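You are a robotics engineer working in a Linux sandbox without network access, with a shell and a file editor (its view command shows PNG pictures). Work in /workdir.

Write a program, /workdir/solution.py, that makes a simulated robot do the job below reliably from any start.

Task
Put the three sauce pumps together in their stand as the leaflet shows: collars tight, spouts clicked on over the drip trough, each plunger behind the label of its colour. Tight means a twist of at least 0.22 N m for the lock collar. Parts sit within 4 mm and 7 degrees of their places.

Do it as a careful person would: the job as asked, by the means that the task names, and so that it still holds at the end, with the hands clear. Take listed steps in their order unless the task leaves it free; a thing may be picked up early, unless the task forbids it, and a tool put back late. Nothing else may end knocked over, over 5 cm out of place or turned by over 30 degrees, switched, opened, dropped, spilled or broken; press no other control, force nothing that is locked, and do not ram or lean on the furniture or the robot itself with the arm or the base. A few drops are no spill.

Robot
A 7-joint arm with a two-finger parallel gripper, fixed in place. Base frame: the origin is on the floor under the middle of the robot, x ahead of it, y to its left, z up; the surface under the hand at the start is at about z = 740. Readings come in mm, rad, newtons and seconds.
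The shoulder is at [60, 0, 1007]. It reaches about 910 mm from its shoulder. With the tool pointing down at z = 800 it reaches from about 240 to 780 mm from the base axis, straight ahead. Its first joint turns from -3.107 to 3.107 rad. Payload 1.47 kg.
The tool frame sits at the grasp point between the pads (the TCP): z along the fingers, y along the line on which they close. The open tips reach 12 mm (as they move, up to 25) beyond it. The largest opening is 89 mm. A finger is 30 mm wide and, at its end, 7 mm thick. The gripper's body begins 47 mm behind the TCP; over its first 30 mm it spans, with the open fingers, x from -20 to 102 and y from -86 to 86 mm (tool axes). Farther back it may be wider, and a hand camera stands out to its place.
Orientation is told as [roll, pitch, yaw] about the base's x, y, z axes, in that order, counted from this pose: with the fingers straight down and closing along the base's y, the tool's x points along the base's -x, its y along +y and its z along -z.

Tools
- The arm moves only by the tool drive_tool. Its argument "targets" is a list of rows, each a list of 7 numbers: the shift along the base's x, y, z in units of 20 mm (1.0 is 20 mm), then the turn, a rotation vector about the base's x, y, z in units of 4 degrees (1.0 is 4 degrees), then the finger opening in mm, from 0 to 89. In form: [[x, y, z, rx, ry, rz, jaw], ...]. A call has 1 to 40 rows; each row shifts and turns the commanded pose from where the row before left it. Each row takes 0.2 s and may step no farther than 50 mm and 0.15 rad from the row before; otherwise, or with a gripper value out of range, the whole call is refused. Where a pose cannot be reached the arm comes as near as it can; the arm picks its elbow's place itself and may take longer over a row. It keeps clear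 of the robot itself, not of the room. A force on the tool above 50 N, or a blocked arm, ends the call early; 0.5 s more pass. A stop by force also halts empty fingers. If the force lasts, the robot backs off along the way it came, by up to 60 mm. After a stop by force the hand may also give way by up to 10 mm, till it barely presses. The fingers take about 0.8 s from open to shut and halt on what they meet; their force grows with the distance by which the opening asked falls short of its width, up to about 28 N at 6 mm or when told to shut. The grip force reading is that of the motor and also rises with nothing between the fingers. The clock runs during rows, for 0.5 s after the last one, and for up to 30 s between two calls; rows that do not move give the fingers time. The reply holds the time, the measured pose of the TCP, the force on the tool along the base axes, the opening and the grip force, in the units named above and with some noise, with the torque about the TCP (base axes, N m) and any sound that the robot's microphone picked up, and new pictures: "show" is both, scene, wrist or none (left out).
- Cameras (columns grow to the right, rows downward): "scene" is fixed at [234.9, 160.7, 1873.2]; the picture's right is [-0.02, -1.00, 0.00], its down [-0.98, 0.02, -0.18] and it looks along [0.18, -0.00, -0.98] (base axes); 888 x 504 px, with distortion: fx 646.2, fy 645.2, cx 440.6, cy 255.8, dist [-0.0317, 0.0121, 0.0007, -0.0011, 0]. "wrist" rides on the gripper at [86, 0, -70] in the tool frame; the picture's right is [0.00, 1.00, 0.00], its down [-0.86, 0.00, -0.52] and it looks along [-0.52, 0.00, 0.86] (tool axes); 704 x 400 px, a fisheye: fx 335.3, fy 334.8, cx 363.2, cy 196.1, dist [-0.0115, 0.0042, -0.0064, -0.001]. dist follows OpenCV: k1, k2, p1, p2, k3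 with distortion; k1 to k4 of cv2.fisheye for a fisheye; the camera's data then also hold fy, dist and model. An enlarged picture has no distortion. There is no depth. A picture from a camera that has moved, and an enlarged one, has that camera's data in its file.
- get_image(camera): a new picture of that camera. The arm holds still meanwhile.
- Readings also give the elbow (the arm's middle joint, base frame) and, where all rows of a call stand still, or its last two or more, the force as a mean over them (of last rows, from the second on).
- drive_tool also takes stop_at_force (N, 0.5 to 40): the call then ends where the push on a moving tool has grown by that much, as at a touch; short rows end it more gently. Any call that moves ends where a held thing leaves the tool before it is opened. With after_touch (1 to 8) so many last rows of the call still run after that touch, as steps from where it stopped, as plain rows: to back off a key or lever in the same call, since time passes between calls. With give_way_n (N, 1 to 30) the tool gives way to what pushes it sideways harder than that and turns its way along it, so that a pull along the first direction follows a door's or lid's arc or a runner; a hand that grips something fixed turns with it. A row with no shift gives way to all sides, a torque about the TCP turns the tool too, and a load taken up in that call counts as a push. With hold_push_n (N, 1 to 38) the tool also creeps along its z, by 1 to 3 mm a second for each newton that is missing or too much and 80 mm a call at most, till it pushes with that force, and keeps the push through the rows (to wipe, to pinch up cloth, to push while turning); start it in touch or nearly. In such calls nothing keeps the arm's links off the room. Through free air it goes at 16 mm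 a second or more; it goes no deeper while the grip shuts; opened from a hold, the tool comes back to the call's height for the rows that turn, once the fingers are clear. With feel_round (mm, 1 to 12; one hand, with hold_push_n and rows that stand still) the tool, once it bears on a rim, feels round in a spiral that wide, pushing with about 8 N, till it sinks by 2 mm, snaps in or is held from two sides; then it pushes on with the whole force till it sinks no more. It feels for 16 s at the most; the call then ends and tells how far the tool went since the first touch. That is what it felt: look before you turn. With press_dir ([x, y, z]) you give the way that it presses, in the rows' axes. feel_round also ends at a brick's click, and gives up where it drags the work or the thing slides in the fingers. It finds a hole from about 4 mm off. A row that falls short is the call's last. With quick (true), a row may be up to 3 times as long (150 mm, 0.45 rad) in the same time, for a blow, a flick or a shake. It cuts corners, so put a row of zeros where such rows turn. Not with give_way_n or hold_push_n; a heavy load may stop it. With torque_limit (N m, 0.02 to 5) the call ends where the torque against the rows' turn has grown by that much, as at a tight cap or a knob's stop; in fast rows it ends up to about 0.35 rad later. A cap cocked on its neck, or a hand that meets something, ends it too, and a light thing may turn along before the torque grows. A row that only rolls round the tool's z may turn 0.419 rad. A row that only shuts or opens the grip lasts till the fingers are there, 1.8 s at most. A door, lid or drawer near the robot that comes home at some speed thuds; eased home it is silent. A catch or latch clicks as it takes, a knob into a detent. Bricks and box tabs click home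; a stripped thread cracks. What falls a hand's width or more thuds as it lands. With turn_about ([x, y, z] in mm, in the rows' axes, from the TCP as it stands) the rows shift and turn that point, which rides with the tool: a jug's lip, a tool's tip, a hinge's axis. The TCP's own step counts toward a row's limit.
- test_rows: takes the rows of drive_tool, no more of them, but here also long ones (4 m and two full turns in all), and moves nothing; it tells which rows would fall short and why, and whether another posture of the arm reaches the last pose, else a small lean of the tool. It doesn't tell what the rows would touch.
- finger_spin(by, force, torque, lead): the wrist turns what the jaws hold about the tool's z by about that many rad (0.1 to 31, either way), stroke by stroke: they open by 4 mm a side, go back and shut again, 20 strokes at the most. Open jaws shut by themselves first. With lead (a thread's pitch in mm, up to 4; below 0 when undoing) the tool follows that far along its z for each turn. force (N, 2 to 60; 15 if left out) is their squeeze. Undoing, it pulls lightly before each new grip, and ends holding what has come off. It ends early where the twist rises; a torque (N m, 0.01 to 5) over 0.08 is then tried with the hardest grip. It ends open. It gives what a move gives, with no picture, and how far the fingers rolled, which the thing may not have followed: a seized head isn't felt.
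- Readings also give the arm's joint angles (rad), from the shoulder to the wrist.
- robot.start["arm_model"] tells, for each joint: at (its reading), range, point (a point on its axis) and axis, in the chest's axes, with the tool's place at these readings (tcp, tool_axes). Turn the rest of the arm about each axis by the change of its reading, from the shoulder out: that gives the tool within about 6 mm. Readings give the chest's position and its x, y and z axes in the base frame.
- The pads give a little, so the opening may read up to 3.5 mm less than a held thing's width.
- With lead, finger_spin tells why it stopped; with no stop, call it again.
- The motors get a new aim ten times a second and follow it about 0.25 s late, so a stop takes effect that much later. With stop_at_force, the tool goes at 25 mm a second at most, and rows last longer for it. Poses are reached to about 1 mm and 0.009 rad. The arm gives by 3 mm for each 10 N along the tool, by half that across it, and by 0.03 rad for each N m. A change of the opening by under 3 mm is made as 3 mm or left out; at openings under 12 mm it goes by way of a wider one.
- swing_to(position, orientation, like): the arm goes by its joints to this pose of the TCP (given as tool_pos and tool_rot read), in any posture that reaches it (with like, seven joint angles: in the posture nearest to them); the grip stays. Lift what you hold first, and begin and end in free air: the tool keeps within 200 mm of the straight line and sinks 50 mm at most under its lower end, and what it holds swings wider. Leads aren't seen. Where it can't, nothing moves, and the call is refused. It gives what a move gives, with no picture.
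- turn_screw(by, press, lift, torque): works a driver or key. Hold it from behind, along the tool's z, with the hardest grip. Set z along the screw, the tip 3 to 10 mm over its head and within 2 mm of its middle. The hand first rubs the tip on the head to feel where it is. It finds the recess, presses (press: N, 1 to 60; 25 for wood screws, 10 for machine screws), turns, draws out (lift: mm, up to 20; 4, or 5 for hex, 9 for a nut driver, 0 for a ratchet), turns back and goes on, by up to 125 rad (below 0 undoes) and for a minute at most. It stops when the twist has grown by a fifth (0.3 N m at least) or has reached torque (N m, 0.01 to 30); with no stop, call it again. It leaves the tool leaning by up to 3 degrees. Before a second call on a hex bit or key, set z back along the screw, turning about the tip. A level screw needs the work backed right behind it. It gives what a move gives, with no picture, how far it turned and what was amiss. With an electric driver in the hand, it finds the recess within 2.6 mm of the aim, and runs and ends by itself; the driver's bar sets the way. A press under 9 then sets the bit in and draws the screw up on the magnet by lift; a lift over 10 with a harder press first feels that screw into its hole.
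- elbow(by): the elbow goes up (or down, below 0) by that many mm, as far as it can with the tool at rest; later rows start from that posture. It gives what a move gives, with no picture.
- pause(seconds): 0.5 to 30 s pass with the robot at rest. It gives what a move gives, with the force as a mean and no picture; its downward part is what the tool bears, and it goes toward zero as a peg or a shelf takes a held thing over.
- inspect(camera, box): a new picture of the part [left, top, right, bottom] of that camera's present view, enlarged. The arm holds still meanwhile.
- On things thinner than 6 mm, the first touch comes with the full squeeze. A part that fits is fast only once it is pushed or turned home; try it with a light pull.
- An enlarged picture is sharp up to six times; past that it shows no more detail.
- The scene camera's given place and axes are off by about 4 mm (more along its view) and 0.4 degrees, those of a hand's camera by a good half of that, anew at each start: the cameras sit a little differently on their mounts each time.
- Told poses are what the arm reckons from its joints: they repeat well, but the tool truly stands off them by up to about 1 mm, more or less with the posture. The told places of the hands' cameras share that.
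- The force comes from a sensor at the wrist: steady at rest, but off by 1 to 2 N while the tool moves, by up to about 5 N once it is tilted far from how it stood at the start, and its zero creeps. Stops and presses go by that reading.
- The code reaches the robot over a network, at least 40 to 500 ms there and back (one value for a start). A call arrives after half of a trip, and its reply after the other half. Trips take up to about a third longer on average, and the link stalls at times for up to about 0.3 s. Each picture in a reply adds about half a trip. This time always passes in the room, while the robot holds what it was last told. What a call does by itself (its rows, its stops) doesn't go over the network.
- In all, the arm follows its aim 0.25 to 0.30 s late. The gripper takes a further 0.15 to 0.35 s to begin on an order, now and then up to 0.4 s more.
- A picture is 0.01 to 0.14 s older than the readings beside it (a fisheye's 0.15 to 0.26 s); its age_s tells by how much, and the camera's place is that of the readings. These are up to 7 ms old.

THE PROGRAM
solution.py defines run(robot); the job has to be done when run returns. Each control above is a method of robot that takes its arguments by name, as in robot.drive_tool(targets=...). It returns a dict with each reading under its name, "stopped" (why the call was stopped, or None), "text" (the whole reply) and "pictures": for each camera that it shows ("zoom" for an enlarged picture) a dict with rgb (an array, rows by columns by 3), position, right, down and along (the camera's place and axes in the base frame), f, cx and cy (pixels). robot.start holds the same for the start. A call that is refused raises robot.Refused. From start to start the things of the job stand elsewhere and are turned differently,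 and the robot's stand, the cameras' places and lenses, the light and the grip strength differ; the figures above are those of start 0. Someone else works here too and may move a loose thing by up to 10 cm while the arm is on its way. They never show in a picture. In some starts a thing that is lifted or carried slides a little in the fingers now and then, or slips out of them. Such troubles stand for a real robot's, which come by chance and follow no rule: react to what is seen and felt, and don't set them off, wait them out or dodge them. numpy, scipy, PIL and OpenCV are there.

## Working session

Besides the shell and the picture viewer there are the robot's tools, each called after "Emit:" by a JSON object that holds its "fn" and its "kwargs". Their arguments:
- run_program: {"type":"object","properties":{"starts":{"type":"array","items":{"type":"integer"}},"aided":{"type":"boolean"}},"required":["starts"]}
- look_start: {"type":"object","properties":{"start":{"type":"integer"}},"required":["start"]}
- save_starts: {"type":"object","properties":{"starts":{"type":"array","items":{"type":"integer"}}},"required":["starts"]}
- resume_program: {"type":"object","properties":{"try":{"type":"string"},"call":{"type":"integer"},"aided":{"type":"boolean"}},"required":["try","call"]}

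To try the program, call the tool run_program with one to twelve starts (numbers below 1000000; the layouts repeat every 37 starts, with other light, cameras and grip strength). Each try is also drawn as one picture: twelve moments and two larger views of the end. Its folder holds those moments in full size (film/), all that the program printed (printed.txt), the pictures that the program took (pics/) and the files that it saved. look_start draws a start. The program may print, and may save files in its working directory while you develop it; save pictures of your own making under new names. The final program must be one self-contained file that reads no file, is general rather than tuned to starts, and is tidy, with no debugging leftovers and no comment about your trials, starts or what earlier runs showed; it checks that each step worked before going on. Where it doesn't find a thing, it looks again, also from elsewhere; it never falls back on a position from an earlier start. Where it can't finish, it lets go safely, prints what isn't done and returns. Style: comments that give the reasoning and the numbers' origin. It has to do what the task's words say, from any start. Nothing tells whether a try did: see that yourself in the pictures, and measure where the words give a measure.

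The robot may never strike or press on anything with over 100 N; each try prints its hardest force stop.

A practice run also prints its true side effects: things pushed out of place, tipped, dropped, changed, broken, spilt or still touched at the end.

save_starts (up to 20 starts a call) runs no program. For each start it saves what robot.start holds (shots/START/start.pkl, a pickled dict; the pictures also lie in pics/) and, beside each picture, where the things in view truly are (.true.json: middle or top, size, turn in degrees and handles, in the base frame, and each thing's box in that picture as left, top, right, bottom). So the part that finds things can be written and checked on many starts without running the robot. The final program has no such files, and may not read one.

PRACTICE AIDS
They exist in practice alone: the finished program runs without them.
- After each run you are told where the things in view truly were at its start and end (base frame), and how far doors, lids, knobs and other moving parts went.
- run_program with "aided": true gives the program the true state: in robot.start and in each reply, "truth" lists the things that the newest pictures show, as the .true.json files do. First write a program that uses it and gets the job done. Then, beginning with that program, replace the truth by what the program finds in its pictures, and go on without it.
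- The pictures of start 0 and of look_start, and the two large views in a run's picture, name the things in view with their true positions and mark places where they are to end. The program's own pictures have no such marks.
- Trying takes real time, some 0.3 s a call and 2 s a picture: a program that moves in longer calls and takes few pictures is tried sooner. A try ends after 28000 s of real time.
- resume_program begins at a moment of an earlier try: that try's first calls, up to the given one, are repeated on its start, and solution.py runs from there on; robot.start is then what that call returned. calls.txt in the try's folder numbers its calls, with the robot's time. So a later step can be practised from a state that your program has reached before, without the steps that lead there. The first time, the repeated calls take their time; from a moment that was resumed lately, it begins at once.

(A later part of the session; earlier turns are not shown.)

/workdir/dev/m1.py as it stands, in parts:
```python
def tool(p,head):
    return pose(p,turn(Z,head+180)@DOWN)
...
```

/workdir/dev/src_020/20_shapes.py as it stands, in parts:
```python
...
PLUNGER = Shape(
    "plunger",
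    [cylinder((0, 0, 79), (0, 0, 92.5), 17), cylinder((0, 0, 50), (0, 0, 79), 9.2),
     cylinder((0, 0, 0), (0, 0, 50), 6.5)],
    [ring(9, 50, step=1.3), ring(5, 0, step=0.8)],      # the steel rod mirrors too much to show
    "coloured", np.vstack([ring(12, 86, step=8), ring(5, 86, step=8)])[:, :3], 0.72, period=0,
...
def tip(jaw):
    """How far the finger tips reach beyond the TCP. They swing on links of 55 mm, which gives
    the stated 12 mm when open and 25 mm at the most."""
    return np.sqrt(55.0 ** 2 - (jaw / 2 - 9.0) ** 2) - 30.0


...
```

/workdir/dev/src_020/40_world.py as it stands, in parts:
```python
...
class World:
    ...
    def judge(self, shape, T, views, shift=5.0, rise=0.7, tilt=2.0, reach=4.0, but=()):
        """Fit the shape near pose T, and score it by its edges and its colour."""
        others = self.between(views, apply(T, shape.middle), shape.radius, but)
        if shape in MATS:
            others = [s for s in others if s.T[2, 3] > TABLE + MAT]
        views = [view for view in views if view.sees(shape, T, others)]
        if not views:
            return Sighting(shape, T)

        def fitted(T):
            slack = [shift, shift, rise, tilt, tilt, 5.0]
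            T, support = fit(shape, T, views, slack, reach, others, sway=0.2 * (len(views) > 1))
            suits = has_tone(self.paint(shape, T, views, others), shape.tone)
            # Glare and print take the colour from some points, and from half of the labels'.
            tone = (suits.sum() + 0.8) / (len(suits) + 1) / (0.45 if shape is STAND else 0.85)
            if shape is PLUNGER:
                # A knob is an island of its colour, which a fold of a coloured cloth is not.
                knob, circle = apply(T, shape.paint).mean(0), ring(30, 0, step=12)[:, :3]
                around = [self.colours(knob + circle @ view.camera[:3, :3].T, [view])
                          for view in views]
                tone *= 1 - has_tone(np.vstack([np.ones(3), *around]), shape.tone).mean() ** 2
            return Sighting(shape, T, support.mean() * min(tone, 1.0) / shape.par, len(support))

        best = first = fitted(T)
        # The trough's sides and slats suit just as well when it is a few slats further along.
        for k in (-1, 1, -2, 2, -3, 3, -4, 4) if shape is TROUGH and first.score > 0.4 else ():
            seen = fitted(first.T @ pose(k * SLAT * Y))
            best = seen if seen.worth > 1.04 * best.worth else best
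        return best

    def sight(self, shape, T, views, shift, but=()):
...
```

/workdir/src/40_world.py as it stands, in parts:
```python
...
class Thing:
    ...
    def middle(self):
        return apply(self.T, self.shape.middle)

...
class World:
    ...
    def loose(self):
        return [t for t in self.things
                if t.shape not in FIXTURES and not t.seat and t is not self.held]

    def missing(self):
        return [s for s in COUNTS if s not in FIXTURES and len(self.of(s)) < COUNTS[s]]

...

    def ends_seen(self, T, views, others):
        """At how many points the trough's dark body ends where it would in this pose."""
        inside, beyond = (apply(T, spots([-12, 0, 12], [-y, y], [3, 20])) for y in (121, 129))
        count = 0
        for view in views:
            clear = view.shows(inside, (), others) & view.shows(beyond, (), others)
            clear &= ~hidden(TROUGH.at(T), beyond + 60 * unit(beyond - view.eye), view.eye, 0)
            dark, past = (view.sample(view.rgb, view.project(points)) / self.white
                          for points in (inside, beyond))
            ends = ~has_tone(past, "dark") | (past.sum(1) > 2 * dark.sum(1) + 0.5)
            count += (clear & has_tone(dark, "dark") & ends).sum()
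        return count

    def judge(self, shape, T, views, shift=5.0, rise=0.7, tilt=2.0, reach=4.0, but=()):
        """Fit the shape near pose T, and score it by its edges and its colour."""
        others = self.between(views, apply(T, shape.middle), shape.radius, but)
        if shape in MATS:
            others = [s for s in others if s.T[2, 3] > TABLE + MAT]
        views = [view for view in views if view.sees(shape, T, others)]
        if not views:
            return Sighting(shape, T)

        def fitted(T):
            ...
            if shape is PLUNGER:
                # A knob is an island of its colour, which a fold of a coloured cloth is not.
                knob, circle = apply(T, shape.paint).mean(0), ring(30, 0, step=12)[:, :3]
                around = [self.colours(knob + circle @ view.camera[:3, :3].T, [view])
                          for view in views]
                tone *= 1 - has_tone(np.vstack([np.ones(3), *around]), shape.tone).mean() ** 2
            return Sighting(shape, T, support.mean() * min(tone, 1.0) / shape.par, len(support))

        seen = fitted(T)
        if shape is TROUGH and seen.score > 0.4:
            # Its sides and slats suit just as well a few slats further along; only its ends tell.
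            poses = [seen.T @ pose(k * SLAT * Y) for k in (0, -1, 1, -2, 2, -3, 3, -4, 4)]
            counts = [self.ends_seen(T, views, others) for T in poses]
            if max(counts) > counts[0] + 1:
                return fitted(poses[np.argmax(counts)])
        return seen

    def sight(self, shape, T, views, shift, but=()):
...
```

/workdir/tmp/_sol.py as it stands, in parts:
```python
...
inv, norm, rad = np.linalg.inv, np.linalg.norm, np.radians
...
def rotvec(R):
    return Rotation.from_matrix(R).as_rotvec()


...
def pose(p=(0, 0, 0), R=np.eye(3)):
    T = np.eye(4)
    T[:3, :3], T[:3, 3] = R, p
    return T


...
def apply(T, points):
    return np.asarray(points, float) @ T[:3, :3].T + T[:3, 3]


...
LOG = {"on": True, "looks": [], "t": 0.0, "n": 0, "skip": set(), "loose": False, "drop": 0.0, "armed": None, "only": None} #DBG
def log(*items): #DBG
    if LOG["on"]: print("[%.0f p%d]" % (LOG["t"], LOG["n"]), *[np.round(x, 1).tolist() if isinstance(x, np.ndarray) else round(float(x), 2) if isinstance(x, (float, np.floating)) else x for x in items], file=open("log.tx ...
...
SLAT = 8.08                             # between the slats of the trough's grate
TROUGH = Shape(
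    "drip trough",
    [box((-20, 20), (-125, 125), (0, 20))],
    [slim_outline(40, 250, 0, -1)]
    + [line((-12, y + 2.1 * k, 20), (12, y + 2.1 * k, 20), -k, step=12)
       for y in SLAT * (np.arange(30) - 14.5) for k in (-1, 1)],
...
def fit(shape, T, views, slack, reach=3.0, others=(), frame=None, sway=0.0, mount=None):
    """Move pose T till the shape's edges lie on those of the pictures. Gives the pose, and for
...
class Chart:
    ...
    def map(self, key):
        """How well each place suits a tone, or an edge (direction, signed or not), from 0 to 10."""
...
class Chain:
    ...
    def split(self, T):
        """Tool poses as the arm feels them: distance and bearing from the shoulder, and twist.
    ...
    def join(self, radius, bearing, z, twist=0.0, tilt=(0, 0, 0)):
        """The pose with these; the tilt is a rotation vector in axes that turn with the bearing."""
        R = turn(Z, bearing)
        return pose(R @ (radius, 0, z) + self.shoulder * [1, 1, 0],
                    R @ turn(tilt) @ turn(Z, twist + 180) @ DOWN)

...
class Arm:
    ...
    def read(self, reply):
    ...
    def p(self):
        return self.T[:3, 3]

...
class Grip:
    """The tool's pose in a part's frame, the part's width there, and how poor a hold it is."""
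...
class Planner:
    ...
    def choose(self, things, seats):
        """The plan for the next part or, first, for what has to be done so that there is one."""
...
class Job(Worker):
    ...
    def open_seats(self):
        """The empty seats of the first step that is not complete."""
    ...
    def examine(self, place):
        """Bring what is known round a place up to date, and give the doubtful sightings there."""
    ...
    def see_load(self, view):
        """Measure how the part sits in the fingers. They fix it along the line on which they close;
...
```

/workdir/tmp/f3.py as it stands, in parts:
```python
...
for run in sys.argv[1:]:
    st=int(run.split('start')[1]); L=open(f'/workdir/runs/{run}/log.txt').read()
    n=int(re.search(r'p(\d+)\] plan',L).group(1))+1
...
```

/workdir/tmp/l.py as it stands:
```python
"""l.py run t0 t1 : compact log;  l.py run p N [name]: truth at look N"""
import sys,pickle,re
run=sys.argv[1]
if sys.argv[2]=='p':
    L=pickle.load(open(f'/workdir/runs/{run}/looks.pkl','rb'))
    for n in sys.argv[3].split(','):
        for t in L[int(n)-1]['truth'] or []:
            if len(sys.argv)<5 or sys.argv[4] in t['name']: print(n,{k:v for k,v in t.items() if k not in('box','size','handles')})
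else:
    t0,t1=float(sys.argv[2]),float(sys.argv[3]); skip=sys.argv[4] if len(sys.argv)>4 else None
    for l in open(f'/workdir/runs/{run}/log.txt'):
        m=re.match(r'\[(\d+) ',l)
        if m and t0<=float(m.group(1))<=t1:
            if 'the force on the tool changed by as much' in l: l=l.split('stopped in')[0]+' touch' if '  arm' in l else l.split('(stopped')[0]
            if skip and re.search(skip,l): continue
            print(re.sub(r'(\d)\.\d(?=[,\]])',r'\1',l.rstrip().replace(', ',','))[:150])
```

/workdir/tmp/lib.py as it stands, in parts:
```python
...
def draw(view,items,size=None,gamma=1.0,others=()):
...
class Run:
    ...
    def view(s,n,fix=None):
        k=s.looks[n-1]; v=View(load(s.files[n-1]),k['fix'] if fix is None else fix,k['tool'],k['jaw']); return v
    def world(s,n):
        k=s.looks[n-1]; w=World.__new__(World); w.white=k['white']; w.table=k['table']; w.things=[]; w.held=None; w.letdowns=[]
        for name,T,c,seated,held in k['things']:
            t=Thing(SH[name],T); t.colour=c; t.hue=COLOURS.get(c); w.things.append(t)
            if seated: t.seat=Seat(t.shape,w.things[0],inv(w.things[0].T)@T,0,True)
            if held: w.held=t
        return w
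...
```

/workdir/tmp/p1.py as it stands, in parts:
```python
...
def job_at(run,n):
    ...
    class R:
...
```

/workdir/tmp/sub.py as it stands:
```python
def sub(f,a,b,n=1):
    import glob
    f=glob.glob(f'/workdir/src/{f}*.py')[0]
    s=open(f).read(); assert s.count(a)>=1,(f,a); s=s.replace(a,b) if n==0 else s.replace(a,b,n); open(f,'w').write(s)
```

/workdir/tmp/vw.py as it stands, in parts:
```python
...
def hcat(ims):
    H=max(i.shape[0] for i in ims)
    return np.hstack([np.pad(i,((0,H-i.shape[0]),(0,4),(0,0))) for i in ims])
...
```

View /workdir/tmp/a.png

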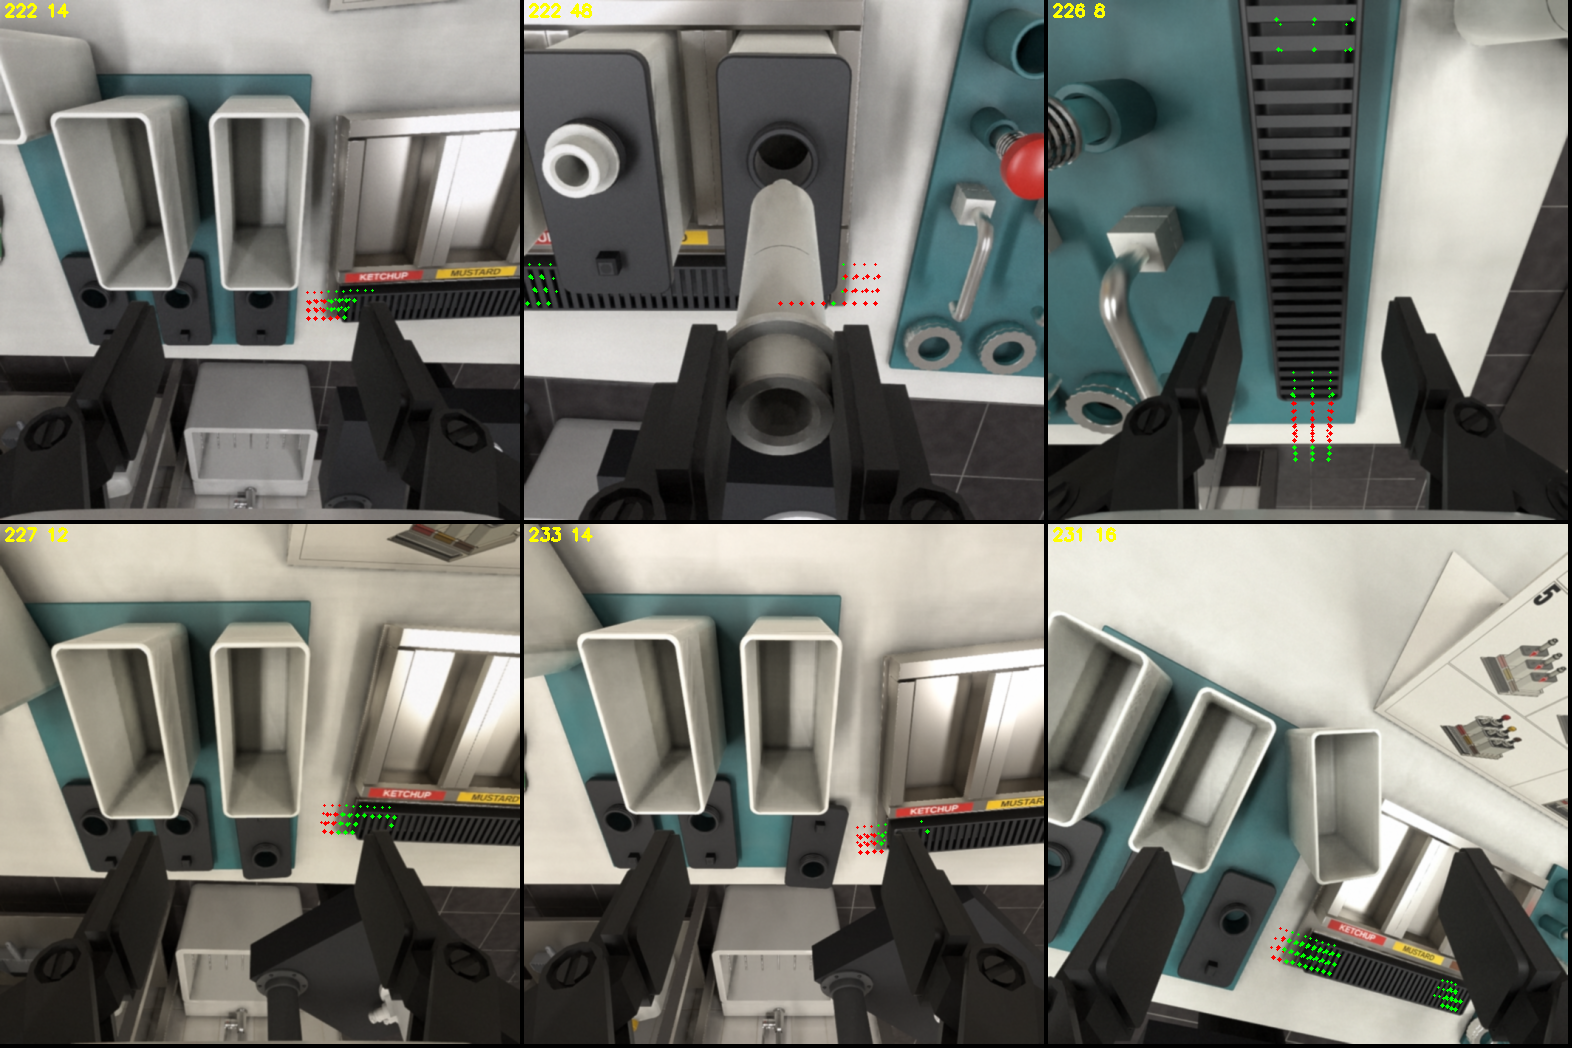

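```bash
cd /workdir/tmp; cat > e2.py <<'E'
from sub import sub
import re
f='/workdir/src/40_world.py'; s=open(f).read()
a=s.index('    def ends_seen'); b=s.index('    def judge'); open(f,'w').write(s[:a]+s[b:])
sub('40_','''        seen = fitted(T)
        if shape is TROUGH and seen.score > 0.4:
            # Its sides and slats suit just as well a few slats further along; only its ends tell.
            poses = [seen.T @ pose(k * SLAT * Y) for k in (0, -1, 1, -2, 2, -3, 3, -4, 4)]
            counts = [self.ends_seen(T, views, others) for T in poses]
            if max(counts) > counts[0] + 1:
                return fitted(poses[np.argmax(counts)])
        return seen
''','''        best = first = fitted(T)
        # The trough's sides and slats suit just as well when it is a few slats further along.
        for k in (-1, 1, -2, 2, -3, 3, -4, 4) if shape is TROUGH and first.score > 0.4 else ():
            seen = fitted(first.T @ pose(k * SLAT * Y))
            best = seen if seen.worth > 1.04 * best.worth else best
        return best
''')
E
python3 e2.py; cat > q5.py <<'E'
from p1 import *
# replay examine: run, first look index (3 views), world from look m, place
def ex(run,ns,place,prep=None):
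    j=job_at(run,ns[0]); R=Run(run); LOG['on']=2
    if prep: prep(j)
    calls=[]
    def look_at(p):
        calls.append(p)
        if len(calls)>1: print('   second look at',p.round())
        return [R.view(n) for n in ns]
    j.look_at=look_at
    t=time.process_time(); print('==',run,ns,[s.name for s in j.world.missing()])
    d=j.examine(np.array(place,float)); print('  doubtful',[(s.name,s.middle.round(),round(s.score,2)) for s,_ in d],'cpu',round(time.process_time()-t))
    return j
C=[('020_start234',(43,44,45),(481,200,880)),('020_start228',(16,17,18),(317,263,758)),('020_start228',(21,22,23),(315,266,756)),
   ('020_start231',(82,83,84),(355,-24,758)),('020_start231',(89,90,91),(356,-24,758)),('020_start231',(63,64,65),(370,-199,869)),('020_start233',(37,38,39),(242,325,750))]
if __name__=='__main__':
  for k in sys.argv[1:]:
    j=ex(*C[int(k)])
    if not j.world.missing():
        seats=j.open_seats(); things=[t for t in j.world.loose() if t.shape is seats[0].shape]
        try: j.planner.choose(things,seats)
        except Trouble as e: print('TROUBLE',e)
E
grep -n "examined" ../runs/020_start234/log.txt | head -3; python3 q5.py 0 1 2 > a.txt 2>&1 & python3 q5.py 3 4 5 6 > b.txt 2>&1; wait; cat a.txt b.txt | cut -c1-170
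```

```text
96:[408 p39] examined [330.7, 518.1, 814.9] missing [] 61.72
110:[456 p45] examined [481.6, 201.6, 894.7] missing ['jar', 'lid'] 299.39
118:[508 p48] examined [429.1, -184.8, 771.3] missing ['jar', 'lid'] 682.82
== 020_start234 (43, 44, 45) ['lid']
[0 p0] sits? lid 1.04 [0.3, -1.9, 4.4] 7.79 1.1
[0 p0] found lid [481.0, 199.3, 868.3] 8.0 1.04
[0 p0] examined [481.0, 200.0, 880.0] missing [] 2.61
  doubtful [] cpu 2
[0 p0] plan lid [481.0, 199.3, 868.3] final [480.7, 201.3, 850.2] 0.0 cost 5.59 w 60 74.0 lean 8 0 twist -30 -31
== 020_start228 (16, 17, 18) []
[0 p0] sits? drip trough 0.92 [-5.5, 5.7, 1.2] 3.9 -0.08
[0 p0] sits? drip trough 0.92 [-5.5, 5.7, 1.2] 3.9 -0.08
[0 p0] found drip trough [311.5, 268.5, 759.5] 1.14 0.92
[0 p0] examined [317.0, 263.0, 758.0] missing [] 16.06
  doubtful [] cpu 13
[0 p0] plan drip trough [311.5, 268.5, 759.5] final [317.2, 263.7, 748.3] 0.0 cost 5.37 w 40 54.0 lean 14 15 twist 86 87
== 020_start228 (21, 22, 23) []
[0 p0] gone? drip trough [310.1, 270.2, 759.8] 0.97
[0 p0] sits? drip trough 0.93 [-5.7, 5.7, 0.9] 4.29 -0.12
[0 p0] found drip trough [311.4, 268.4, 759.6] 1.19 0.93
[0 p0] examined [315.0, 266.0, 756.0] missing [] 31.5
  doubtful [] cpu 15
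[0 p0] plan drip trough [311.4, 268.4, 759.6] final [317.2, 263.7, 748.3] 0.0 cost 5.3 w 40 54.0 lean 14 15 twist 86 87
== 020_start231 (82, 83, 84) []
[0 p0] sits? drip trough 0.95 [-0.1, -24.2, 2.0] 2.44 0.29
[0 p0] sits? drip trough 0.95 [-0.1, -24.2, 2.0] 2.44 0.29
[0 p0] found drip trough [355.8, -45.7, 761.7] 2.38 0.99
[0 p0] examined [355.0, -24.0, 758.0] missing [] 22.66
  doubtful [] cpu 22
[0 p0] plan drip trough [355.8, -45.7, 761.7] final [355.9, -24.1, 748.2] 0.0 cost 8.2 w 40 47.0 lean 13 15 twist -70 -73
== 020_start231 (89, 90, 91) []
[0 p0] sits? drip trough 0.96 [1.3, -7.1, 0.7] 6.33 0.66
[0 p0] sits? drip trough 0.96 [1.3, -7.1, 0.7] 6.33 0.66
[0 p0] found drip trough [357.2, -31.1, 758.6] 0.74 0.95
[0 p0] examined [356.0, -24.0, 758.0] missing [] 40.73
  doubtful [] cpu 18
[0 p0] plan drip trough [357.2, -31.1, 758.6] final [356.0, -24.2, 748.2] 0.0 cost 8.75 w 40 47.0 lean 14 15 twist -72 -73
== 020_start231 (63, 64, 65) ['collar']
[0 p0] sits? collar 0.34 [1.8, 2.7, -0.6] 1.52 0.05
[0 p0] found collar [339.3, -192.3, 752.6] 14.88 0.92
[0 p0] examined [370.0, -199.0, 869.0] missing [] 44.29
  doubtful [] cpu 3
[0 p0] plan collar [339.3, -192.3, 752.6] final [493.5, -116.1, 876.4] 0.0 cost 2.81 w 45.6 59.6 lean 4 15 twist -41 -1
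== 020_start233 (37, 38, 39) []
[0 p0] gone? drip trough [244.8, 323.5, 757.1] 0.98
[0 p0] sits? jar 1.21 [0.7, 0.3, -1.4] 0.45 -0.16
[0 p0] sits? jar 1.23 [2.1, 0.8, -1.8] 0.45 0.09
[0 p0] sits? drip trough 1.0 [0.7, -0.8, -2.7] 0.4 0.39
[0 p0] found drip trough [244.2, 324.2, 758.2] 0.0 0
[0 p0] examined [242.0, 325.0, 750.0] missing [] 46.34
  doubtful [] cpu 1
[0 p0] plan jar [532.0, 86.4, 802.4] final [319.5, 417.6, 748.2] 0.0 cost 1.06 w 56 70.0 lean 0 0 twist 35 -7
```

```bash
cd /workdir; python3 tmp/l.py 020_start231 1079 1251 | cut -c1-125; echo; python3 tmp/l.py 020_start253 880 1500 'sits\?.* 0.0 \[0,0,0' | cut -c1-135
```

```text
[1079 p77] plan drip trough [356,-24,750] final [355,-25,748] 0.0 cost 11.84 w 40 47.0 lean 16 15 twist -73 -73
[1086 p78] refined drip trough 0.71 [358,-8,750] [1,16,-0] 0.82
[1094 p79] refined drip trough 0.65 [357,-2,752] [-0,6,1] 1.36
[1107 p79] gripped [-1,0,0] 40.0 [-2,-0,0]
[1112 p80] load drip trough 0.55 0.55 [2,0,-1] [0,-0,0]
[1112 p80] base stand 1.37 [0,0,0] -0.11
[1124 p80]   arm [355,-87,791] 40.0 [0,-0,-0]  touch
[1124 p80] firmer [0,0,6] [0,-0,-0]
[1126 p80]   arm [355,-88,787] 40.0 [0,-0,-1]  touch
[1126 p80] lowered [0,-0,2] [0,-0,-1]
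[1130 p81] sits? drip trough 0.8 [-0,-10,2] 1.78 0.31
[1154 p84] sits? drip trough 0.95 [-0,-24,2] 2.44 0.29
[1154 p84] sits? drip trough 0.95 [-0,-24,2] 2.44 0.29
[1154 p84] found drip trough [355,-45,760] 2.35 0.99
[1154 p84] examined [355,-24,758] missing [] 159.33
[1154 p84] plan drip trough [355,-45,760] final [355,-24,748] 0.0 cost 8.2 w 40 47.0 lean 13 15 twist -70 -73
[1184 p85] refined drip trough 0.79 [354,-34,750] [-1,10,-9] 0.35
[1190 p86] refined drip trough 0.69 [354,-36,751] [0,-1,0] 0.49
[1203 p86] gripped [-0,-0,0] 40.0 [0,-0,2]
[1208 p87] load drip trough 0.55 0.57 [-0,0,-8] [0,0,0]
[1208 p87] base stand 1.37 [0,-0,0] -0.06
[1221 p87]   arm [356,-89,781] 40.0 [0,-0,0]  touch
[1221 p87] lowered [0,-0,3] [0,-0,0]
[1225 p88] sits? drip trough 0.8 [0,-12,2] 1.55 0.4
[1250 p91] sits? drip trough 0.96 [1,-7,0] 6.33 0.66
[1250 p91] sits? drip trough 0.96 [1,-7,0] 6.33 0.66
[1250 p91] found drip trough [356,-32,761] 177.68 0.96
[1250 p91] examined [356,-24,758] missing [] 181.39
[1250 p91] plan drip trough [356,-32,761] REST [328,282,769] 179.85 cost 6.55 w 40 47.0 lean 2 0 twist -68 36

[886 p69] gripped [-0,-0,0] 19.8 [-0,-2,1]
[893 p70] load spout 1.09 1.09 [0,-1,0] [-0,0,-0]
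[893 p70] base lid 1.18 [-3,-2,-0] 0.52
[902 p70]   arm [434,163,901] 19.8 [-1,-0,1]  touch
[902 p70] lowered [0,-0,-0] [-1,-0,1]
[904 p70]   arm [433,163,901] 19.8 [-1,-0,3]  touch
[904 p70] pushed 12 0 [-0,0,-0]
[906 p70]   arm [434,163,899] 19.8 [-0,0,1]  touch
[906 p70] pushed 19 0 [0,0,-2] heard: snap
[909 p71] sits? spout 1.11 [0,-0,-2] 1.3 0.15
[909 p71] plan spout [409,-193,775] final [442,76,866] 0.0 cost 4.98 w 20 34.0 lean 13 10 twist 27 -16
[915 p72] refined spout 1.05 [410,-192,777] [1,0,2] 0.11
[919 p73] refined spout 1.07 [410,-192,776] [-0,0,-0] 0.18
[928 p73] gripped [-0,-0,-0] 19.8 [1,-0,0]
[934 p74] load spout 1.05 1.05 [-1,-2,-0] [-1,1,-0]
[934 p74] base lid 1.16 [-0,-1,-0] 1.02
[942 p74]   arm [447,71,914] 19.8 [-0,-0,0]  touch
[942 p74] firmer [0,-0,8] [-0,-0,0]
[943 p74]   arm [447,71,906] 19.8 [-1,0,2]  touch
[943 p74] lowered [0,-0,0] [-1,0,2]
[945 p74]   arm [447,71,906] 19.8 [-1,-0,3]  touch
[945 p74] pushed 12 0 [0,0,-0]
[947 p74]   arm [447,71,904] 19.8 [-0,0,1]  touch
[947 p74] pushed 19 0 [0,0,-2] heard: snap
[951 p75] sits? spout 1.12 [1,0,-1] 0.18 -0.24
[951 p75] plan spout [410,-130,776] final [434,-13,866] 0.0 cost 5.7 w 20 34.0 lean 10 10 twist 19 -3
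[955 p76] refined spout 1.08 [409,-129,777] [-1,1,0] 0.14
[959 p77] refined spout 1.07 [410,-129,777] [0,0,-0] 0.11
[968 p77] gripped [0,-0,0] 19.8 [-0,-1,1]
[971 p77]   arm [447,-129,874] 9.9 [-0,-0,0] stopped in row 4: the held thing left the tool; the commanded pose is  []
[971 p77] TROUBLE the spout slipped out of the fingers
[980 p79]   route faults 1 17
[986 p80] sits? drip trough 1.09 [1,3,-2] 0.43 -0.51
[986 p80] found spout [401,-128,761] 28.38 0.91
[986 p80] examined [409,-129,863] missing [] 91.72
[986 p80] plan spout [401,-128,761] final [434,-13,866] 0.0 cost 4.24 w 20 34.0 lean 14 15 twist 18 -3
[993 p81] refined spout 1.02 [402,-128,762] [0,-0,0] 29.41
[998 p82] refined spout 1.04 [402,-128,761] [-0,0,-0] 29.58
[1007 p82] gripped [0,-0,0] 20.5 [-0,-1,1]
[1012 p83] load spout 0.89 0.93 [-5,-0,0] [0,3,-0]
[1012 p83] base lid 0.96 [-1,-0,-0] 0.5
[1020 p83]   arm [453,-16,906] 19.8 [-1,-0,1]  touch
[1020 p83] firmer [-0,-0,6] [-1,-0,1]
[1022 p83]   arm [453,-16,905] 19.8 [-0,-0,1]  touch
[1022 p83] lowered [-0,-0,5] [-0,-0,1]
[1025 p84] load spout 0.99 1.05 [-2,-0,4] [-0,-6,-0]
[1025 p84] base lid 0.99 [1,0,-0] -0.53
[1026 p85] load spout 1.03 1.03 [-0,-1,0] [-1,-0,-0]
[1026 p85] base lid 1.0 [0,0,-0] -0.03
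[1033 p85]   arm [456,-17,909] 19.8 [-0,-0,1]  touch
[1033 p85] firmer [-0,0,4] [-0,-0,1]
[1051 p85] felt [4,3,1] [-3,1,8]
[1052 p85]   arm [460,-15,905] 19.8 [-1,0,4]  touch
[1052 p85] lowered [4,2,0] [-1,0,4]
[1053 p85]   arm [461,-15,905] 19.8 [-1,-0,2]  touch
[1053 p85] pushed 12 0 [0,-0,0]
[1055 p85]   arm [461,-15,904] 19.8 [-1,0,2]  touch
[1055 p85] pushed 19 0 [0,-0,-0]
[1059 p85]   arm [456,-15,906] 19.8 [-0,-0,0]  touch
[1059 p85] pushed 21 6 [-4,0,1]
[1063 p85]   arm [463,-15,898] 19.8 [-4,-1,3]  touch
[1063 p85] pushed 21 -6 [2,-0,-6]
[1068 p85] pushed 21 12 [-4,0,-5]
[1072 p85]   arm [465,-15,898] 19.8 [-2,-1,3]  touch
[1072 p85] pushed 21 -12 [4,-0,-6]
[1076 p85]   arm [460,-14,899] 19.8 [-3,0,3]  touch
[1076 p85] pushed 27 0 [-0,1,-5]
[1080 p86] load spout 0.86 0.86 [0,0,0] [-0,-0,-0]
[1080 p86] base lid 1.0 [1,1,-0] -0.01
[1089 p86] lowered [0,-0,-8] [-1,-0,3]
[1091 p86] TROUBLE the spout does not go home
[1097 p87] load spout 0.44 0.91 [2,0,11] [-1,-43,0]
[1097 p87] TROUBLE the spout cannot be put there as it is held
[1102 p87]   arm [313,432,854] 9.9 [-0,0,1] stopped in row 16: the held thing left the tool; the commanded pose is []
[1102 p87] TROUBLE the spout slipped out of the fingers
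[1118 p90] sits? drip trough 0.0 [0,0,0] 0.0 0.0
[1118 p90] found spout [332,345,759] 96.93 0.76
[1118 p90] examined [327,396,843] missing [] 186.09
[1167 p93] sits? drip trough 0.99 [0,1,-2] 1.04 -0.34
[1167 p93] examined [436,-11,866] missing [] 187.08
[1167 p93] plan spout [332,345,759] REST [353,436,760] 92.89 cost 1.71 w 20 34.0 lean 7 3 twist -12 -60
[1173 p94] refined spout 0.79 [333,346,758] [1,0,-1] 93.2
[1178 p95] refined spout 0.85 [332,347,757] [-1,1,-1] 99.66
[1193 p95] gripped [-0,0,-0] 19.8 [-0,0,1]
[1198 p96] load spout 0.75 0.86 [-1,-1,1] [0,-3,0]
[1207 p96]   arm [345,434,786] 19.8 [-0,-0,2]  touch
[1207 p96] lowered [0,0,-0] [-0,-0,2]
[1226 p100] gone? spout [321,402,759] 0.73
[1226 p100] sits? drip trough 0.0 [0,0,0] 0.0 0.0
[1226 p100] found spout [321,403,758] 104.25 0.79
[1226 p100] examined [322,403,758] missing [] 234.89
[1226 p100] plan spout [321,403,758] final [436,-11,866] 0.0 cost 11.5 w 20 34.0 lean 59 45 twist -64 -90
[1260 p101] refined spout 0.76 [322,402,758] [0,-0,-0] 92.81
[1267 p102] refined spout 0.86 [323,402,757] [0,-0,-0] 92.96
[1276 p102] gripped [-0,0,-0] 19.8 [-0,0,1]
[1286 p103] load spout 0.89 0.96 [-7,-0,4] [-0,-3,0]
[1286 p103] base lid 0.82 [-0,-1,-0] -0.81
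[1293 p103]   arm [432,-43,911] 19.8 [-0,0,1]  touch
[1293 p103] firmer [0,-0,11] [-0,0,1]
[1294 p103]   arm [432,-43,911] 19.8 [-0,0,0]  touch
[1294 p103] lowered [0,0,11] [-0,0,0]
[1297 p104] load spout 1.02 1.03 [0,-0,-0] [-0,-0,-0]
[1297 p104] base lid 0.86 [0,0,-0] 0.24
[1304 p104]   arm [432,-44,911] 19.8 [-0,0,0]  touch
[1304 p104] firmer [0,-0,10] [-0,0,0]
[1323 p104]   arm [426,-52,898] 19.8 [-1,0,2] stopped in row 10: it sank and bears again,or is held from two sides; []
[1323 p104] felt [-5,-8,-1] [-1,0,2]
[1324 p104]   arm [426,-52,898] 19.8 [-0,0,1]  touch
[1324 p104] lowered [-5,-8,-2] [-0,0,1]
[1326 p104]   arm [426,-52,898] 19.8 [-0,0,1]  touch
[1326 p104] pushed 12 0 [0,-0,-0]
[1327 p104]   arm [426,-53,897] 19.8 [-1,0,2]  touch
[1327 p104] pushed 19 0 [0,-1,-0]
[1331 p104]   arm [426,-48,898] 19.8 [-0,0,1]  touch
[1331 p104] pushed 21 6 [0,3,0]
[1334 p104]   arm [426,-54,894] 19.8 [-2,-1,2]  touch
[1334 p104] pushed 21 -6 [0,-2,-3]
[1340 p104]   arm [427,-47,898] 19.8 [-1,0,1]  touch
[1340 p104] pushed 21 12 [1,4,0]
[1344 p104]   arm [427,-57,891] 19.8 [-1,-0,2]  touch
[1344 p104] pushed 21 -12 [0,-5,-6]
[1348 p104]   arm [425,-52,895] 19.8 [-1,-1,2]  touch
[1348 p104] pushed 27 0 [-0,-0,-2]
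[1352 p105] load spout 0.88 0.97 [-5,-0,2] [-0,-1,-0]
[1352 p105] base lid 0.86 [-1,-0,-0] -0.32
[1360 p105]   arm [429,-48,903] 19.8 [-0,0,0]  touch
[1360 p105] firmer [0,0,4] [-0,0,0]
[1365 p105]   arm [427,-51,896] 19.8 [-1,0,1] stopped in row 10: it sank and bears again,or is held from two sides; []
[1365 p105] felt [-1,-2,-2] [-1,0,1]
[1366 p105]   arm [428,-51,896] 19.8 [-1,-0,2]  touch
[1366 p105] lowered [-1,-2,-2] [-1,-0,2]
[1367 p105]   arm [428,-52,896] 19.8 [-1,0,2]  touch
[1367 p105] pushed 12 0 [0,-0,0]
[1369 p105]   arm [428,-52,896] 19.8 [-1,0,2]  touch
[1369 p105] pushed 19 0 [0,-0,0]
[1373 p105]   arm [428,-49,897] 19.8 [-1,-0,2]  touch
[1373 p105] pushed 21 6 [0,2,1]
[1376 p105]   arm [428,-54,894] 19.8 [-2,-1,2]  touch
[1376 p105] pushed 21 -6 [-0,-2,-1]
[1381 p105]   arm [429,-45,898] 19.8 [-0,-0,2]  touch
[1381 p105] pushed 21 12 [1,6,2]
[1385 p105]   arm [426,-56,892] 19.8 [-1,-0,3]  touch
[1385 p105] pushed 21 -12 [-1,-4,-4]
[1389 p105]   arm [428,-51,896] 19.8 [-2,-1,2]  touch
[1389 p105] pushed 27 0 [0,0,-0]
[1390 p105] TROUBLE the spout does not go home
[1400 p106] load spout 0.89 0.96 [5,0,-4] [0,-0,0]
[1409 p106]   arm [277,401,778] 19.8 [0,0,1]  touch
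[1409 p106] lowered [-0,-0,-3] [0,0,1]
[1429 p110] gone? spout [322,402,778] 0.44
[1429 p110] sits? drip trough 1.18 [0,-0,-0] 0.29 -0.64
[1429 p110] found spout [323,409,761] 28.51 0.78
[1429 p110] examined [322,402,778] missing [] 288.65
[1478 p113] sits? drip trough 0.97 [0,1,-2] 0.69 -0.39
[1478 p113] examined [434,-12,866] missing [] 289.88
[1478 p113] plan spout [323,409,761] final [434,-12,866] 0.0 cost 9.58 w 20 27.0 lean 41 30 twist 66 -96
[1485 p114] refined spout 0.89 [321,410,761] [-1,0,0] 28.86
[1491 p115] refined spout 0.94 [321,409,761] [-0,-0,-0] 28.7
[1500 p115] gripped [-0,-0,-0] 19.8 [-0,0,1]
```

```bash
cd /workdir; cat > tmp/q6.py <<'E'
import glob,re
for f in sorted(glob.glob('runs/0[12]*_start*/log.txt')):
    L=open(f).read().split('\n')
    for i,l in enumerate(L):
        if ' load spout' in l and 'gripped' in L[i-1]:
            m=re.findall(r'\[([-\d., ]+)\]',l); d=[float(x) for x in m[-2].split(',')]; r=[float(x) for x in m[-1].split(',')]
            if not 'base' in L[i+1]: continue
            ref=[x for x in L[max(0,i-4):i] if 'refined' in x]
            tilt=float(ref[-1].split()[-1]) if ref else -1
            if max(map(abs,d))>2.5 or max(map(abs,r))>4 or tilt>10:
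                o=[]
                for x in L[i+1:i+45]:
                    if 'sits?' in x or 'TROUBLE' in x or 'plan' in x: o.append('END:'+x.split('] ',1)[1][:18]); break
                    if 'lowered' in x or 'felt' in x: o.append(x.split('] ')[1].split('[')[0][0]+str([round(float(v)) for v in re.findall(r'\[([-\d., ]+)\]',x)[0].split(',')]).replace(' ',''))
                    if 'snap' in x and 'pushed' in x: o.append('SNAP')
                    if ' load ' in x: m=re.findall(r'\[([-\d., ]+)\]',x); o.append('L'+str([round(float(v)) for v in m[-2].split(',')[::2]+m[-1].split(',')[1:2]]).replace(' ',''))
                print(f[5:8],f.split('start')[1][:3],l.split(']')[0].split()[1],'tilt',round(tilt),l.split('spout ')[1].split(' [')[0],[round(d[0]),round(d[2]),round(r[1])],' '.join(o)[:120])
E
python3 tmp/q6.py
```

```text
013 59/ p70 tilt 0 0.51 0.9 [-2, 8, 29] l[0,1,4] END:TROUBLE the spout 
014 101 p67 tilt 0 1.1 1.1 [-4, 1, 0] l[0,0,-1] END:sits? spout 1.1 [0
014 101 p71 tilt 0 1.11 1.11 [-3, 1, -1] l[0,0,-1] END:sits? spout 1.07 [
014 101 p75 tilt 0 1.07 1.07 [-4, 1, -1] l[0,0,-1] END:sits? spout 1.12 [
014 80/ p76 tilt 29 0.61 0.98 [-5, 1, 4] l[0,0,0] L[-1,0,0] f[-1,-1,-1] l[-1,-1,-1] L[0,0,0] f[-2,-1,0] l[-2,-1,0] END:TROUBLE the spout 
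014 80/ p91 tilt 29 0.85 0.85 [-2, 1, 0] l[0,0,0] END:sits? spout 1.09 [
014 86/ p68 tilt 0 1.11 1.11 [-2, 3, -1] l[0,0,-2] END:sits? spout 1.08 [
014 86/ p79 tilt 29 0.86 1.01 [0, 1, 6] L[-3,-2,-5] l[0,0,1] END:sits? spout 1.11 [
016 111 p344 tilt 29 0.97 0.97 [0, 0, 0] L[1,4,0] END:TROUBLE the spout 
016 111 p490 tilt 29 0.98 0.98 [-1, 1, -1] l[0,0,1] SNAP END:sits? spout 1.11 [
016 130 p300 tilt 29 0.94 0.94 [-1, 0, 0] L[0,-2,0] L[1,0,0] END:TROUBLE the spout 
016 130 p307 tilt 29 0.91 1.11 [0, 0, 8] L[6,-4,11] END:TROUBLE the spout 
016 130 p314 tilt 29 0.9 0.9 [-1, 0, 0] L[0,-1,0] L[1,0,0] END:TROUBLE the spout 
018 163 p92 tilt 29 1.01 1.01 [2, -1, 1] l[0,0,9] L[-7,3,3] l[0,-1,-1] SNAP END:sits? spout 1.1 [2
018 166 p80 tilt 0 0.93 0.96 [5, -3, 0] l[1,0,4] SNAP END:sits? spout 1.1 [0
018 166 p91 tilt 29 0.86 0.86 [-1, -1, 0] l[1,0,0] SNAP END:sits? spout 1.13 [
018 174 p79 tilt 29 1.01 1.01 [-2, 2, -1] l[0,0,-1] SNAP END:sits? spout 1.11 [
019 176 p92 tilt 29 1.05 1.05 [-1, -1, 0] l[1,1,0] SNAP END:sits? spout 1.08 [
019 181 p65 tilt 0 0.87 0.94 [1, 4, 7] L[-1,0,0] l[0,0,-1] SNAP END:sits? spout 1.06 [
019 201 p83 tilt 29 0.87 0.88 [8, -6, 12] L[-4,-3,-23] L[0,0,0] l[1,2,8] L[0,0,0] f[3,6,7] l[2,6,7] L[-1,1,-1] f[1,6,5] l[0,6,4] END:sits? spout 1.05 [
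019 204 p85 tilt 0 1.08 1.08 [0, 3, 1] l[0,0,-2] SNAP END:sits? spout 1.1 [0
020 222 p82 tilt 0 0.7 0.75 [8, -3, -5] l[2,0,4] END:sits? spout 1.11 [
020 227 p109 tilt 93 0.92 0.92 [-2, -1, 0] l[0,1,10] L[-1,1,-1] f[-1,-4,6] l[0,-6,4] L[-2,-3,-17] L[1,0,0] f[0,1,-2] l[0,2,-2] SNAP END:sits? spout 1.07 [
020 228 p103 tilt 29 0.97 0.99 [-4, 1, 2] l[0,0,1] SNAP END:sits? spout 1.11 [
020 253 p83 tilt 30 0.89 0.93 [-5, 1, 4] l[-1,0,6] L[-2,5,-6] L[0,0,0] f[4,4,1] l[4,2,0] L[1,0,0] l[0,0,-8] END:TROUBLE the spout 
020 253 p103 tilt 93 0.89 0.96 [-7, 4, -3] l[0,0,11] L[0,0,0] f[-6,-9,-2] l[-6,-9,-2] L[-6,2,-1] f[-2,-2,-2] l[-2,-3,-2]
020 253 p116 tilt 29 1.02 1.02 [-2, 0, 0] l[0,0,-1] SNAP END:sits? spout 1.13 [
```

```bash
cd /workdir/tmp; cat > e3.py <<'E'
from sub import sub
sub('70_','''            # It is more likely to be as it was gripped, where the picture leaves that open.
            doubt = min(0.012 * np.abs(apply(T, shape.skin) - thing.skin).max(), 0.13)
''','''            # One picture tells little of depth. Where it leaves the choice, the part is most likely
            # as it was gripped, and next to that has sagged under its weight.
            moved = np.abs(apply(T, shape.skin) - thing.skin).max(0)
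            doubt = min(0.01 * moved[2], 0.1) + min(0.025 * norm(moved[:2]), 0.12)
''')
E
python3 e3.py; cat > q7.py <<'E'
from lib import *
import re,types,io,contextlib
for run in sys.argv[1:]:
    R=Run(run)
    for l in open(f'/workdir/runs/{run}/log.txt'):
        if ' load ' not in l: continue
        m=re.findall(r'\[([-\d., ]+)\]',l); d=[float(x) for x in m[-2].split(',')]; r=[float(x) for x in m[-1].split(',')]
        if max(map(abs,d))<3 and max(map(abs,r))<4 and not ('plunger' in l and run.endswith('222')): continue
        n=int(l.split(']')[0].split('p')[1]); w=R.world(n); k=R.looks[n-1]
        if not w.held: continue
        j=Job.__new__(Job); j.world=w; j.arm=types.SimpleNamespace(T=k['tool']); j.grip=Grip(inv(w.held.T)@k['tool'],k['jaw']+.2)
        LOG['on']=2; s=io.StringIO()
        with contextlib.redirect_stdout(s): j.see_load(R.view(n))
        f=lambda l: re.sub(r'(\d)\.\d(?=[,\]])',r'\1',l.split('load ')[1].strip().replace(', ',','))
        print(run[:3],run[-3:],n,f(l),' -> ',f(s.getvalue()).split(w.held.shape.name)[1])
E
python3 q7.py $(cd ../runs; ls -d 018_* 019_start1[78]*) > a.txt 2>&1 & python3 q7.py $(cd ../runs; ls -d 019_start19* 019_start2* 020_*) > b.txt 2>&1; wait; cat a.txt b.txt | cut -c1-150
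```

```text
018 158 26 jar 0.69 1.05 [0,-0,4] [0,-0,0]  ->   0.63 1.04 [0,-0,4] [0,-0,0]
018 158 30 jar 0.99 1.01 [-0,-0,3] [0,0,-0]  ->   0.99 1.0 [-0,-0,3] [0,0,-0]
018 158 42 lid 0.62 0.75 [-0,-0,5] [-0,1,0]  ->   0.6 0.75 [-0,-0,5] [-0,1,0]
018 163 69 collar 0.5 0.98 [1,-1,3] [0,-0,-0]  ->   0.46 0.93 [0,-1,4] [0,-1,0]
018 163 93 spout 0.91 0.93 [-6,-0,3] [-1,3,-0]  ->   0.88 0.88 [0,-0,0] [-0,0,0]
018 163 101 yellow plunger 0.81 1.2 [-0,-1,6] [-1,1,-0]  ->   0.79 1.17 [-0,-1,6] [-1,1,-0]
018 166 72 collar 0.94 0.96 [4,-2,-1] [-0,1,-0]  ->   0.88 0.88 [2,-2,0] [-0,-0,0]
018 166 80 spout 0.93 0.96 [5,-0,-3] [-0,0,0]  ->   0.89 0.89 [1,0,0] [-0,0,0]
018 166 95 red plunger 1.14 1.2 [-1,-1,4] [-0,-0,0]  ->   1.12 1.16 [-1,-1,4] [-0,-0,0]
018 166 99 yellow plunger 1.22 1.22 [-0,-1,3] [-1,-0,-0]  ->   1.18 1.18 [-0,-1,3] [-1,-0,-0]
018 171 22 jar 0.93 0.94 [3,-0,0] [0,-1,-0]  ->   0.88 0.88 [-0,-0,-0] [0,-0,-0]
018 174 44 barrel 1.03 1.04 [-3,1,1] [0,0,-0]  ->   0.98 0.98 [-1,1,-0] [0,0,-0]
019 180 78 collar 0.58 0.96 [2,-0,3] [-0,0,-0]  ->   0.53 0.93 [0,-0,5] [0,-0,0]
019 181 65 spout 0.87 0.94 [0,-1,3] [-0,6,-0]  ->   0.81 0.85 [0,-1,3] [-0,6,-0]
019 181 82 yellow plunger 1.22 1.22 [-1,-1,3] [-2,0,-0]  ->   1.16 1.16 [-1,-1,3] [-2,0,-0]
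019 181 97 brown plunger 1.31 1.31 [3,-1,-0] [-0,-0,-0]  ->   1.25 1.25 [3,-1,-0] [-0,-0,-0]
019 186 24 jar 0.5 0.92 [-0,-0,1] [0,9,0]  ->   0.43 0.83 [-0,-0,1] [0,9,0]
019 188 37 jar 0.53 0.78 [-2,-3,2] [-0,-1,-0]  ->   0.49 0.68 [-2,-3,2] [-0,-1,-0]
019 188 38 jar 0.7 0.85 [-3,2,16] [-0,2,-0]  ->   0.68 0.76 [-3,2,16] [-0,2,-0]
019 188 58 lid 0.78 0.79 [3,0,1] [0,-0,0]  ->   0.72 0.72 [3,0,1] [0,-0,0]
019 188 74 collar 0.95 0.96 [0,0,3] [0,0,0]  ->   0.95 0.96 [-0,0,4] [0,0,-0]
019 188 133 brown plunger 0.61 0.76 [-2,1,4] [1,7,0]  ->   0.55 0.68 [2,1,4] [1,-7,-0]
019 188 134 brown plunger 0.74 0.8 [-1,0,-10] [1,-25,0]  ->   0.72 0.73 [-0,0,-0] [0,0,0]
019 196 45 lid 0.85 0.85 [3,0,0] [0,-0,0]  ->   0.77 0.78 [3,0,0] [0,-0,0]
019 196 93 brown plunger 1.28 1.28 [4,1,2] [-0,-0,0]  ->   1.2 1.2 [4,1,2] [-0,-0,0]
019 201 18 jar 1.05 1.05 [0,-0,6] [0,-0,-0]  ->   1.05 1.05 [0,-0,6] [0,-0,-0]
019 201 83 spout 0.87 0.88 [8,-0,-6] [0,12,-0]  ->   0.81 0.81 [-1,0,1] [0,-1,-0]
019 201 84 spout 0.76 0.99 [-4,0,-3] [0,-22,-0]  ->   0.75 0.9 [-4,0,-3] [0,-22,-0]
020 222 82 spout 0.7 0.75 [7,0,-2] [-1,-5,-0]  ->   0.64 0.66 [7,0,-2] [-1,-5,-0]
020 222 86 red plunger 1.27 1.27 [-1,-0,1] [-0,0,0]  ->   1.23 1.23 [-1,-0,1] [-0,0,0]
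020 222 90 yellow plunger 0.92 1.09 [6,0,-1] [-0,-4,0]  ->   0.91 1.03 [6,0,-1] [-0,-4,0]
020 222 91 yellow plunger 1.13 1.13 [-0,-0,0] [0,-1,-0]  ->   1.1 1.1 [-0,-0,0] [0,-1,-0]
020 222 92 yellow plunger 1.18 1.18 [-0,0,1] [0,-0,0]  ->   1.16 1.16 [0,0,0] [0,-0,0]
020 222 121 brown plunger 1.19 1.19 [-1,0,1] [-0,0,0]  ->   1.16 1.16 [-1,0,1] [-0,0,0]
020 224 23 drip trough 0.49 0.71 [1,-1,5] [-0,0,-0]  ->   0.47 0.68 [1,-1,5] [-0,0,-0]
020 224 100 brown plunger 0.95 1.08 [-1,-0,9] [-0,0,0]  ->   0.92 1.06 [-1,-0,9] [-0,0,0]
020 226 16 drip trough 0.69 0.91 [-1,-0,-6] [-0,0,-0]  ->   0.64 0.86 [-1,-0,-6] [-0,0,-0]
020 226 52 barrel 0.9 0.9 [-0,-1,3] [-0,-0,-0]  ->   0.87 0.87 [-0,-1,3] [-0,-0,-0]
020 227 111 spout 0.61 0.97 [-2,0,-2] [-0,-17,0]  ->   0.59 0.83 [-4,0,-1] [0,10,-0]
020 227 116 red plunger 1.18 1.18 [-1,0,3] [-0,0,0]  ->   1.14 1.14 [-1,0,3] [-0,1,0]
020 228 14 drip trough 0.84 0.9 [-8,-1,-2] [0,0,-0]  ->   0.8 0.8 [-0,-0,-0] [-0,-0,0]
020 228 103 spout 0.97 0.99 [-4,0,0] [0,2,-0]  ->   0.9 0.9 [-2,0,2] [-0,-2,-0]
020 231 87 drip trough 0.55 0.57 [-0,0,-8] [0,0,0]  ->   0.51 0.51 [-0,-0,0] [0,-0,0]
020 231 117 jar 1.0 1.0 [-0,-1,4] [0,-0,-0]  ->   0.96 0.96 [-0,-1,4] [0,-0,-0]
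020 234 33 lid 0.61 0.77 [-0,0,4] [-0,0,0]  ->   0.61 0.77 [-0,0,4] [-0,0,-0]
020 244 22 jar 1.0 1.0 [4,-0,-0] [-0,-0,-0]  ->   0.91 0.93 [3,-1,0] [0,-0,0]
020 244 25 jar 0.69 0.75 [-5,0,2] [0,-16,-0]  ->   0.64 0.66 [-5,0,2] [0,-16,-0]
020 244 26 jar 0.96 1.2 [-4,0,2] [-0,1,0]  ->   0.96 1.14 [-4,0,2] [-0,1,0]
020 244 85 red plunger 1.1 1.2 [-1,-1,5] [-0,-0,-0]  ->   1.06 1.16 [-1,-1,5] [-0,-0,-0]
020 253 83 spout 0.89 0.93 [-5,-0,0] [0,3,-0]  ->   0.87 0.87 [0,-0,-1] [0,0,-0]
020 253 84 spout 0.99 1.05 [-2,-0,4] [-0,-6,-0]  ->   0.98 0.98 [-0,0,-0] [-0,-0,-0]
020 253 87 spout 0.44 0.91 [2,0,11] [-1,-43,0]  ->   0.42 0.82 [2,0,11] [-1,-43,0]
020 253 103 spout 0.89 0.96 [-7,-0,4] [-0,-3,0]  ->   0.85 0.92 [-7,-0,4] [-0,-3,0]
020 253 105 spout 0.88 0.97 [-5,-0,2] [-0,-1,-0]  ->   0.86 0.89 [-5,-0,2] [-0,-1,-0]
020 253 106 spout 0.89 0.96 [5,0,-4] [0,-0,0]  ->   0.87 0.87 [-0,0,0] [-0,0,-0]
020 253 120 red plunger 1.18 1.21 [-1,-1,3] [-0,0,-0]  ->   1.14 1.18 [-1,-1,3] [-0,0,-0]
```

```bash
cd /workdir/tmp; cat > q8.py <<'E'
from lib import *
R=Run('020_start222'); n=90; w=R.world(n); k=R.looks[n-1]; v=R.view(n); t=w.held; tool=k['tool']
frame=tool@pose((tip(34)-8)*Z); ims=[]
for s in (0,6,9,11,13):
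    start=frame@pose(s*Z)@inv(frame)@t.T
    T,sup=fit(PLUNGER,start,[v],[3.75,1,3.75,1,6.25,.6],4.0,frame=frame)
    d=inv(frame)@T@inv(t.T)@frame
    print(s,round(sup.mean()/PLUNGER.par,2),len(sup),d[:3,3],np.degrees(rotvec(d[:3,:3])))
    if s in (6,11): ims.append(draw(v,[(PLUNGER,T)],800)[200:700,200:600]); ims.append(draw(v,[(PLUNGER,start)],800)[200:700,200:600])
cv2.imwrite('/workdir/tmp/a.png',hcat(ims))
E
python3 q8.py; grep -n "def rounded_rim" -A10 ../src/20_shapes.py; grep -n "^def rod" -A12 ../src/20_shapes.py
```

```text
0 0.94 72 [-3.81  0.47  5.33] [ 0.1   1.22 -0.01]
6 1.19 77 [-2.75  0.4  13.78] [-0.06 -1.21 -0.03]
9 1.19 77 [-2.76  0.41 13.8 ] [-0.06 -1.22 -0.02]
11 1.1 76 [-3.42  0.24 14.67] [ 0.02 -3.13 -0.03]
13 1.29 76 [-1.67  0.45 12.48] [ 0.69  1.49 -0.01]
55:def rounded_rim(radius, z, rounding):
56-    """A ring of short rods, whose outline is that of a rounded rim from any side."""
57-    places = [turn(Z, a) @ (radius - rounding, 0, z) for a in range(0, 361, 15)]
58-    return [(a, b, rounding) for a, b in zip(places, places[1:])]
59-
60-
61-def bend(x, z, start):
62-    """The spout's tube on a quarter turn of 12 mm radius about (x, z), as three short rods."""
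63-    angles = rad(start + np.arange(0, 91, 30))
64-    places = [(x + 12 * np.cos(a), 0, z + 12 * np.sin(a)) for a in angles]
65-    return [(a, b, 5) for a, b in zip(places, places[1:])]
47:def rod(a, b, radius, far_radius=None):
48-    """Points along a round piece: place, direction, radius, and how the radius grows."""
49-    points = line(a, b, step=2.0 if far_radius is None else 0.8)[:, :6]
50-    slope = 0.0 if far_radius is None else (far_radius - radius) / norm(np.subtract(b, a))
51-    radii = radius + slope * norm(points[:, :3] - a, axis=1)
52-    return np.column_stack([points, radii, slope + 0 * radii])
53-
54-
55-def rounded_rim(radius, z, rounding):
56-    """A ring of short rods, whose outline is that of a rounded rim from any side."""
57-    places = [turn(Z, a) @ (radius - rounding, 0, z) for a in range(0, 361, 15)]
58-    return [(a, b, rounding) for a, b in zip(places, places[1:])]
59-
```

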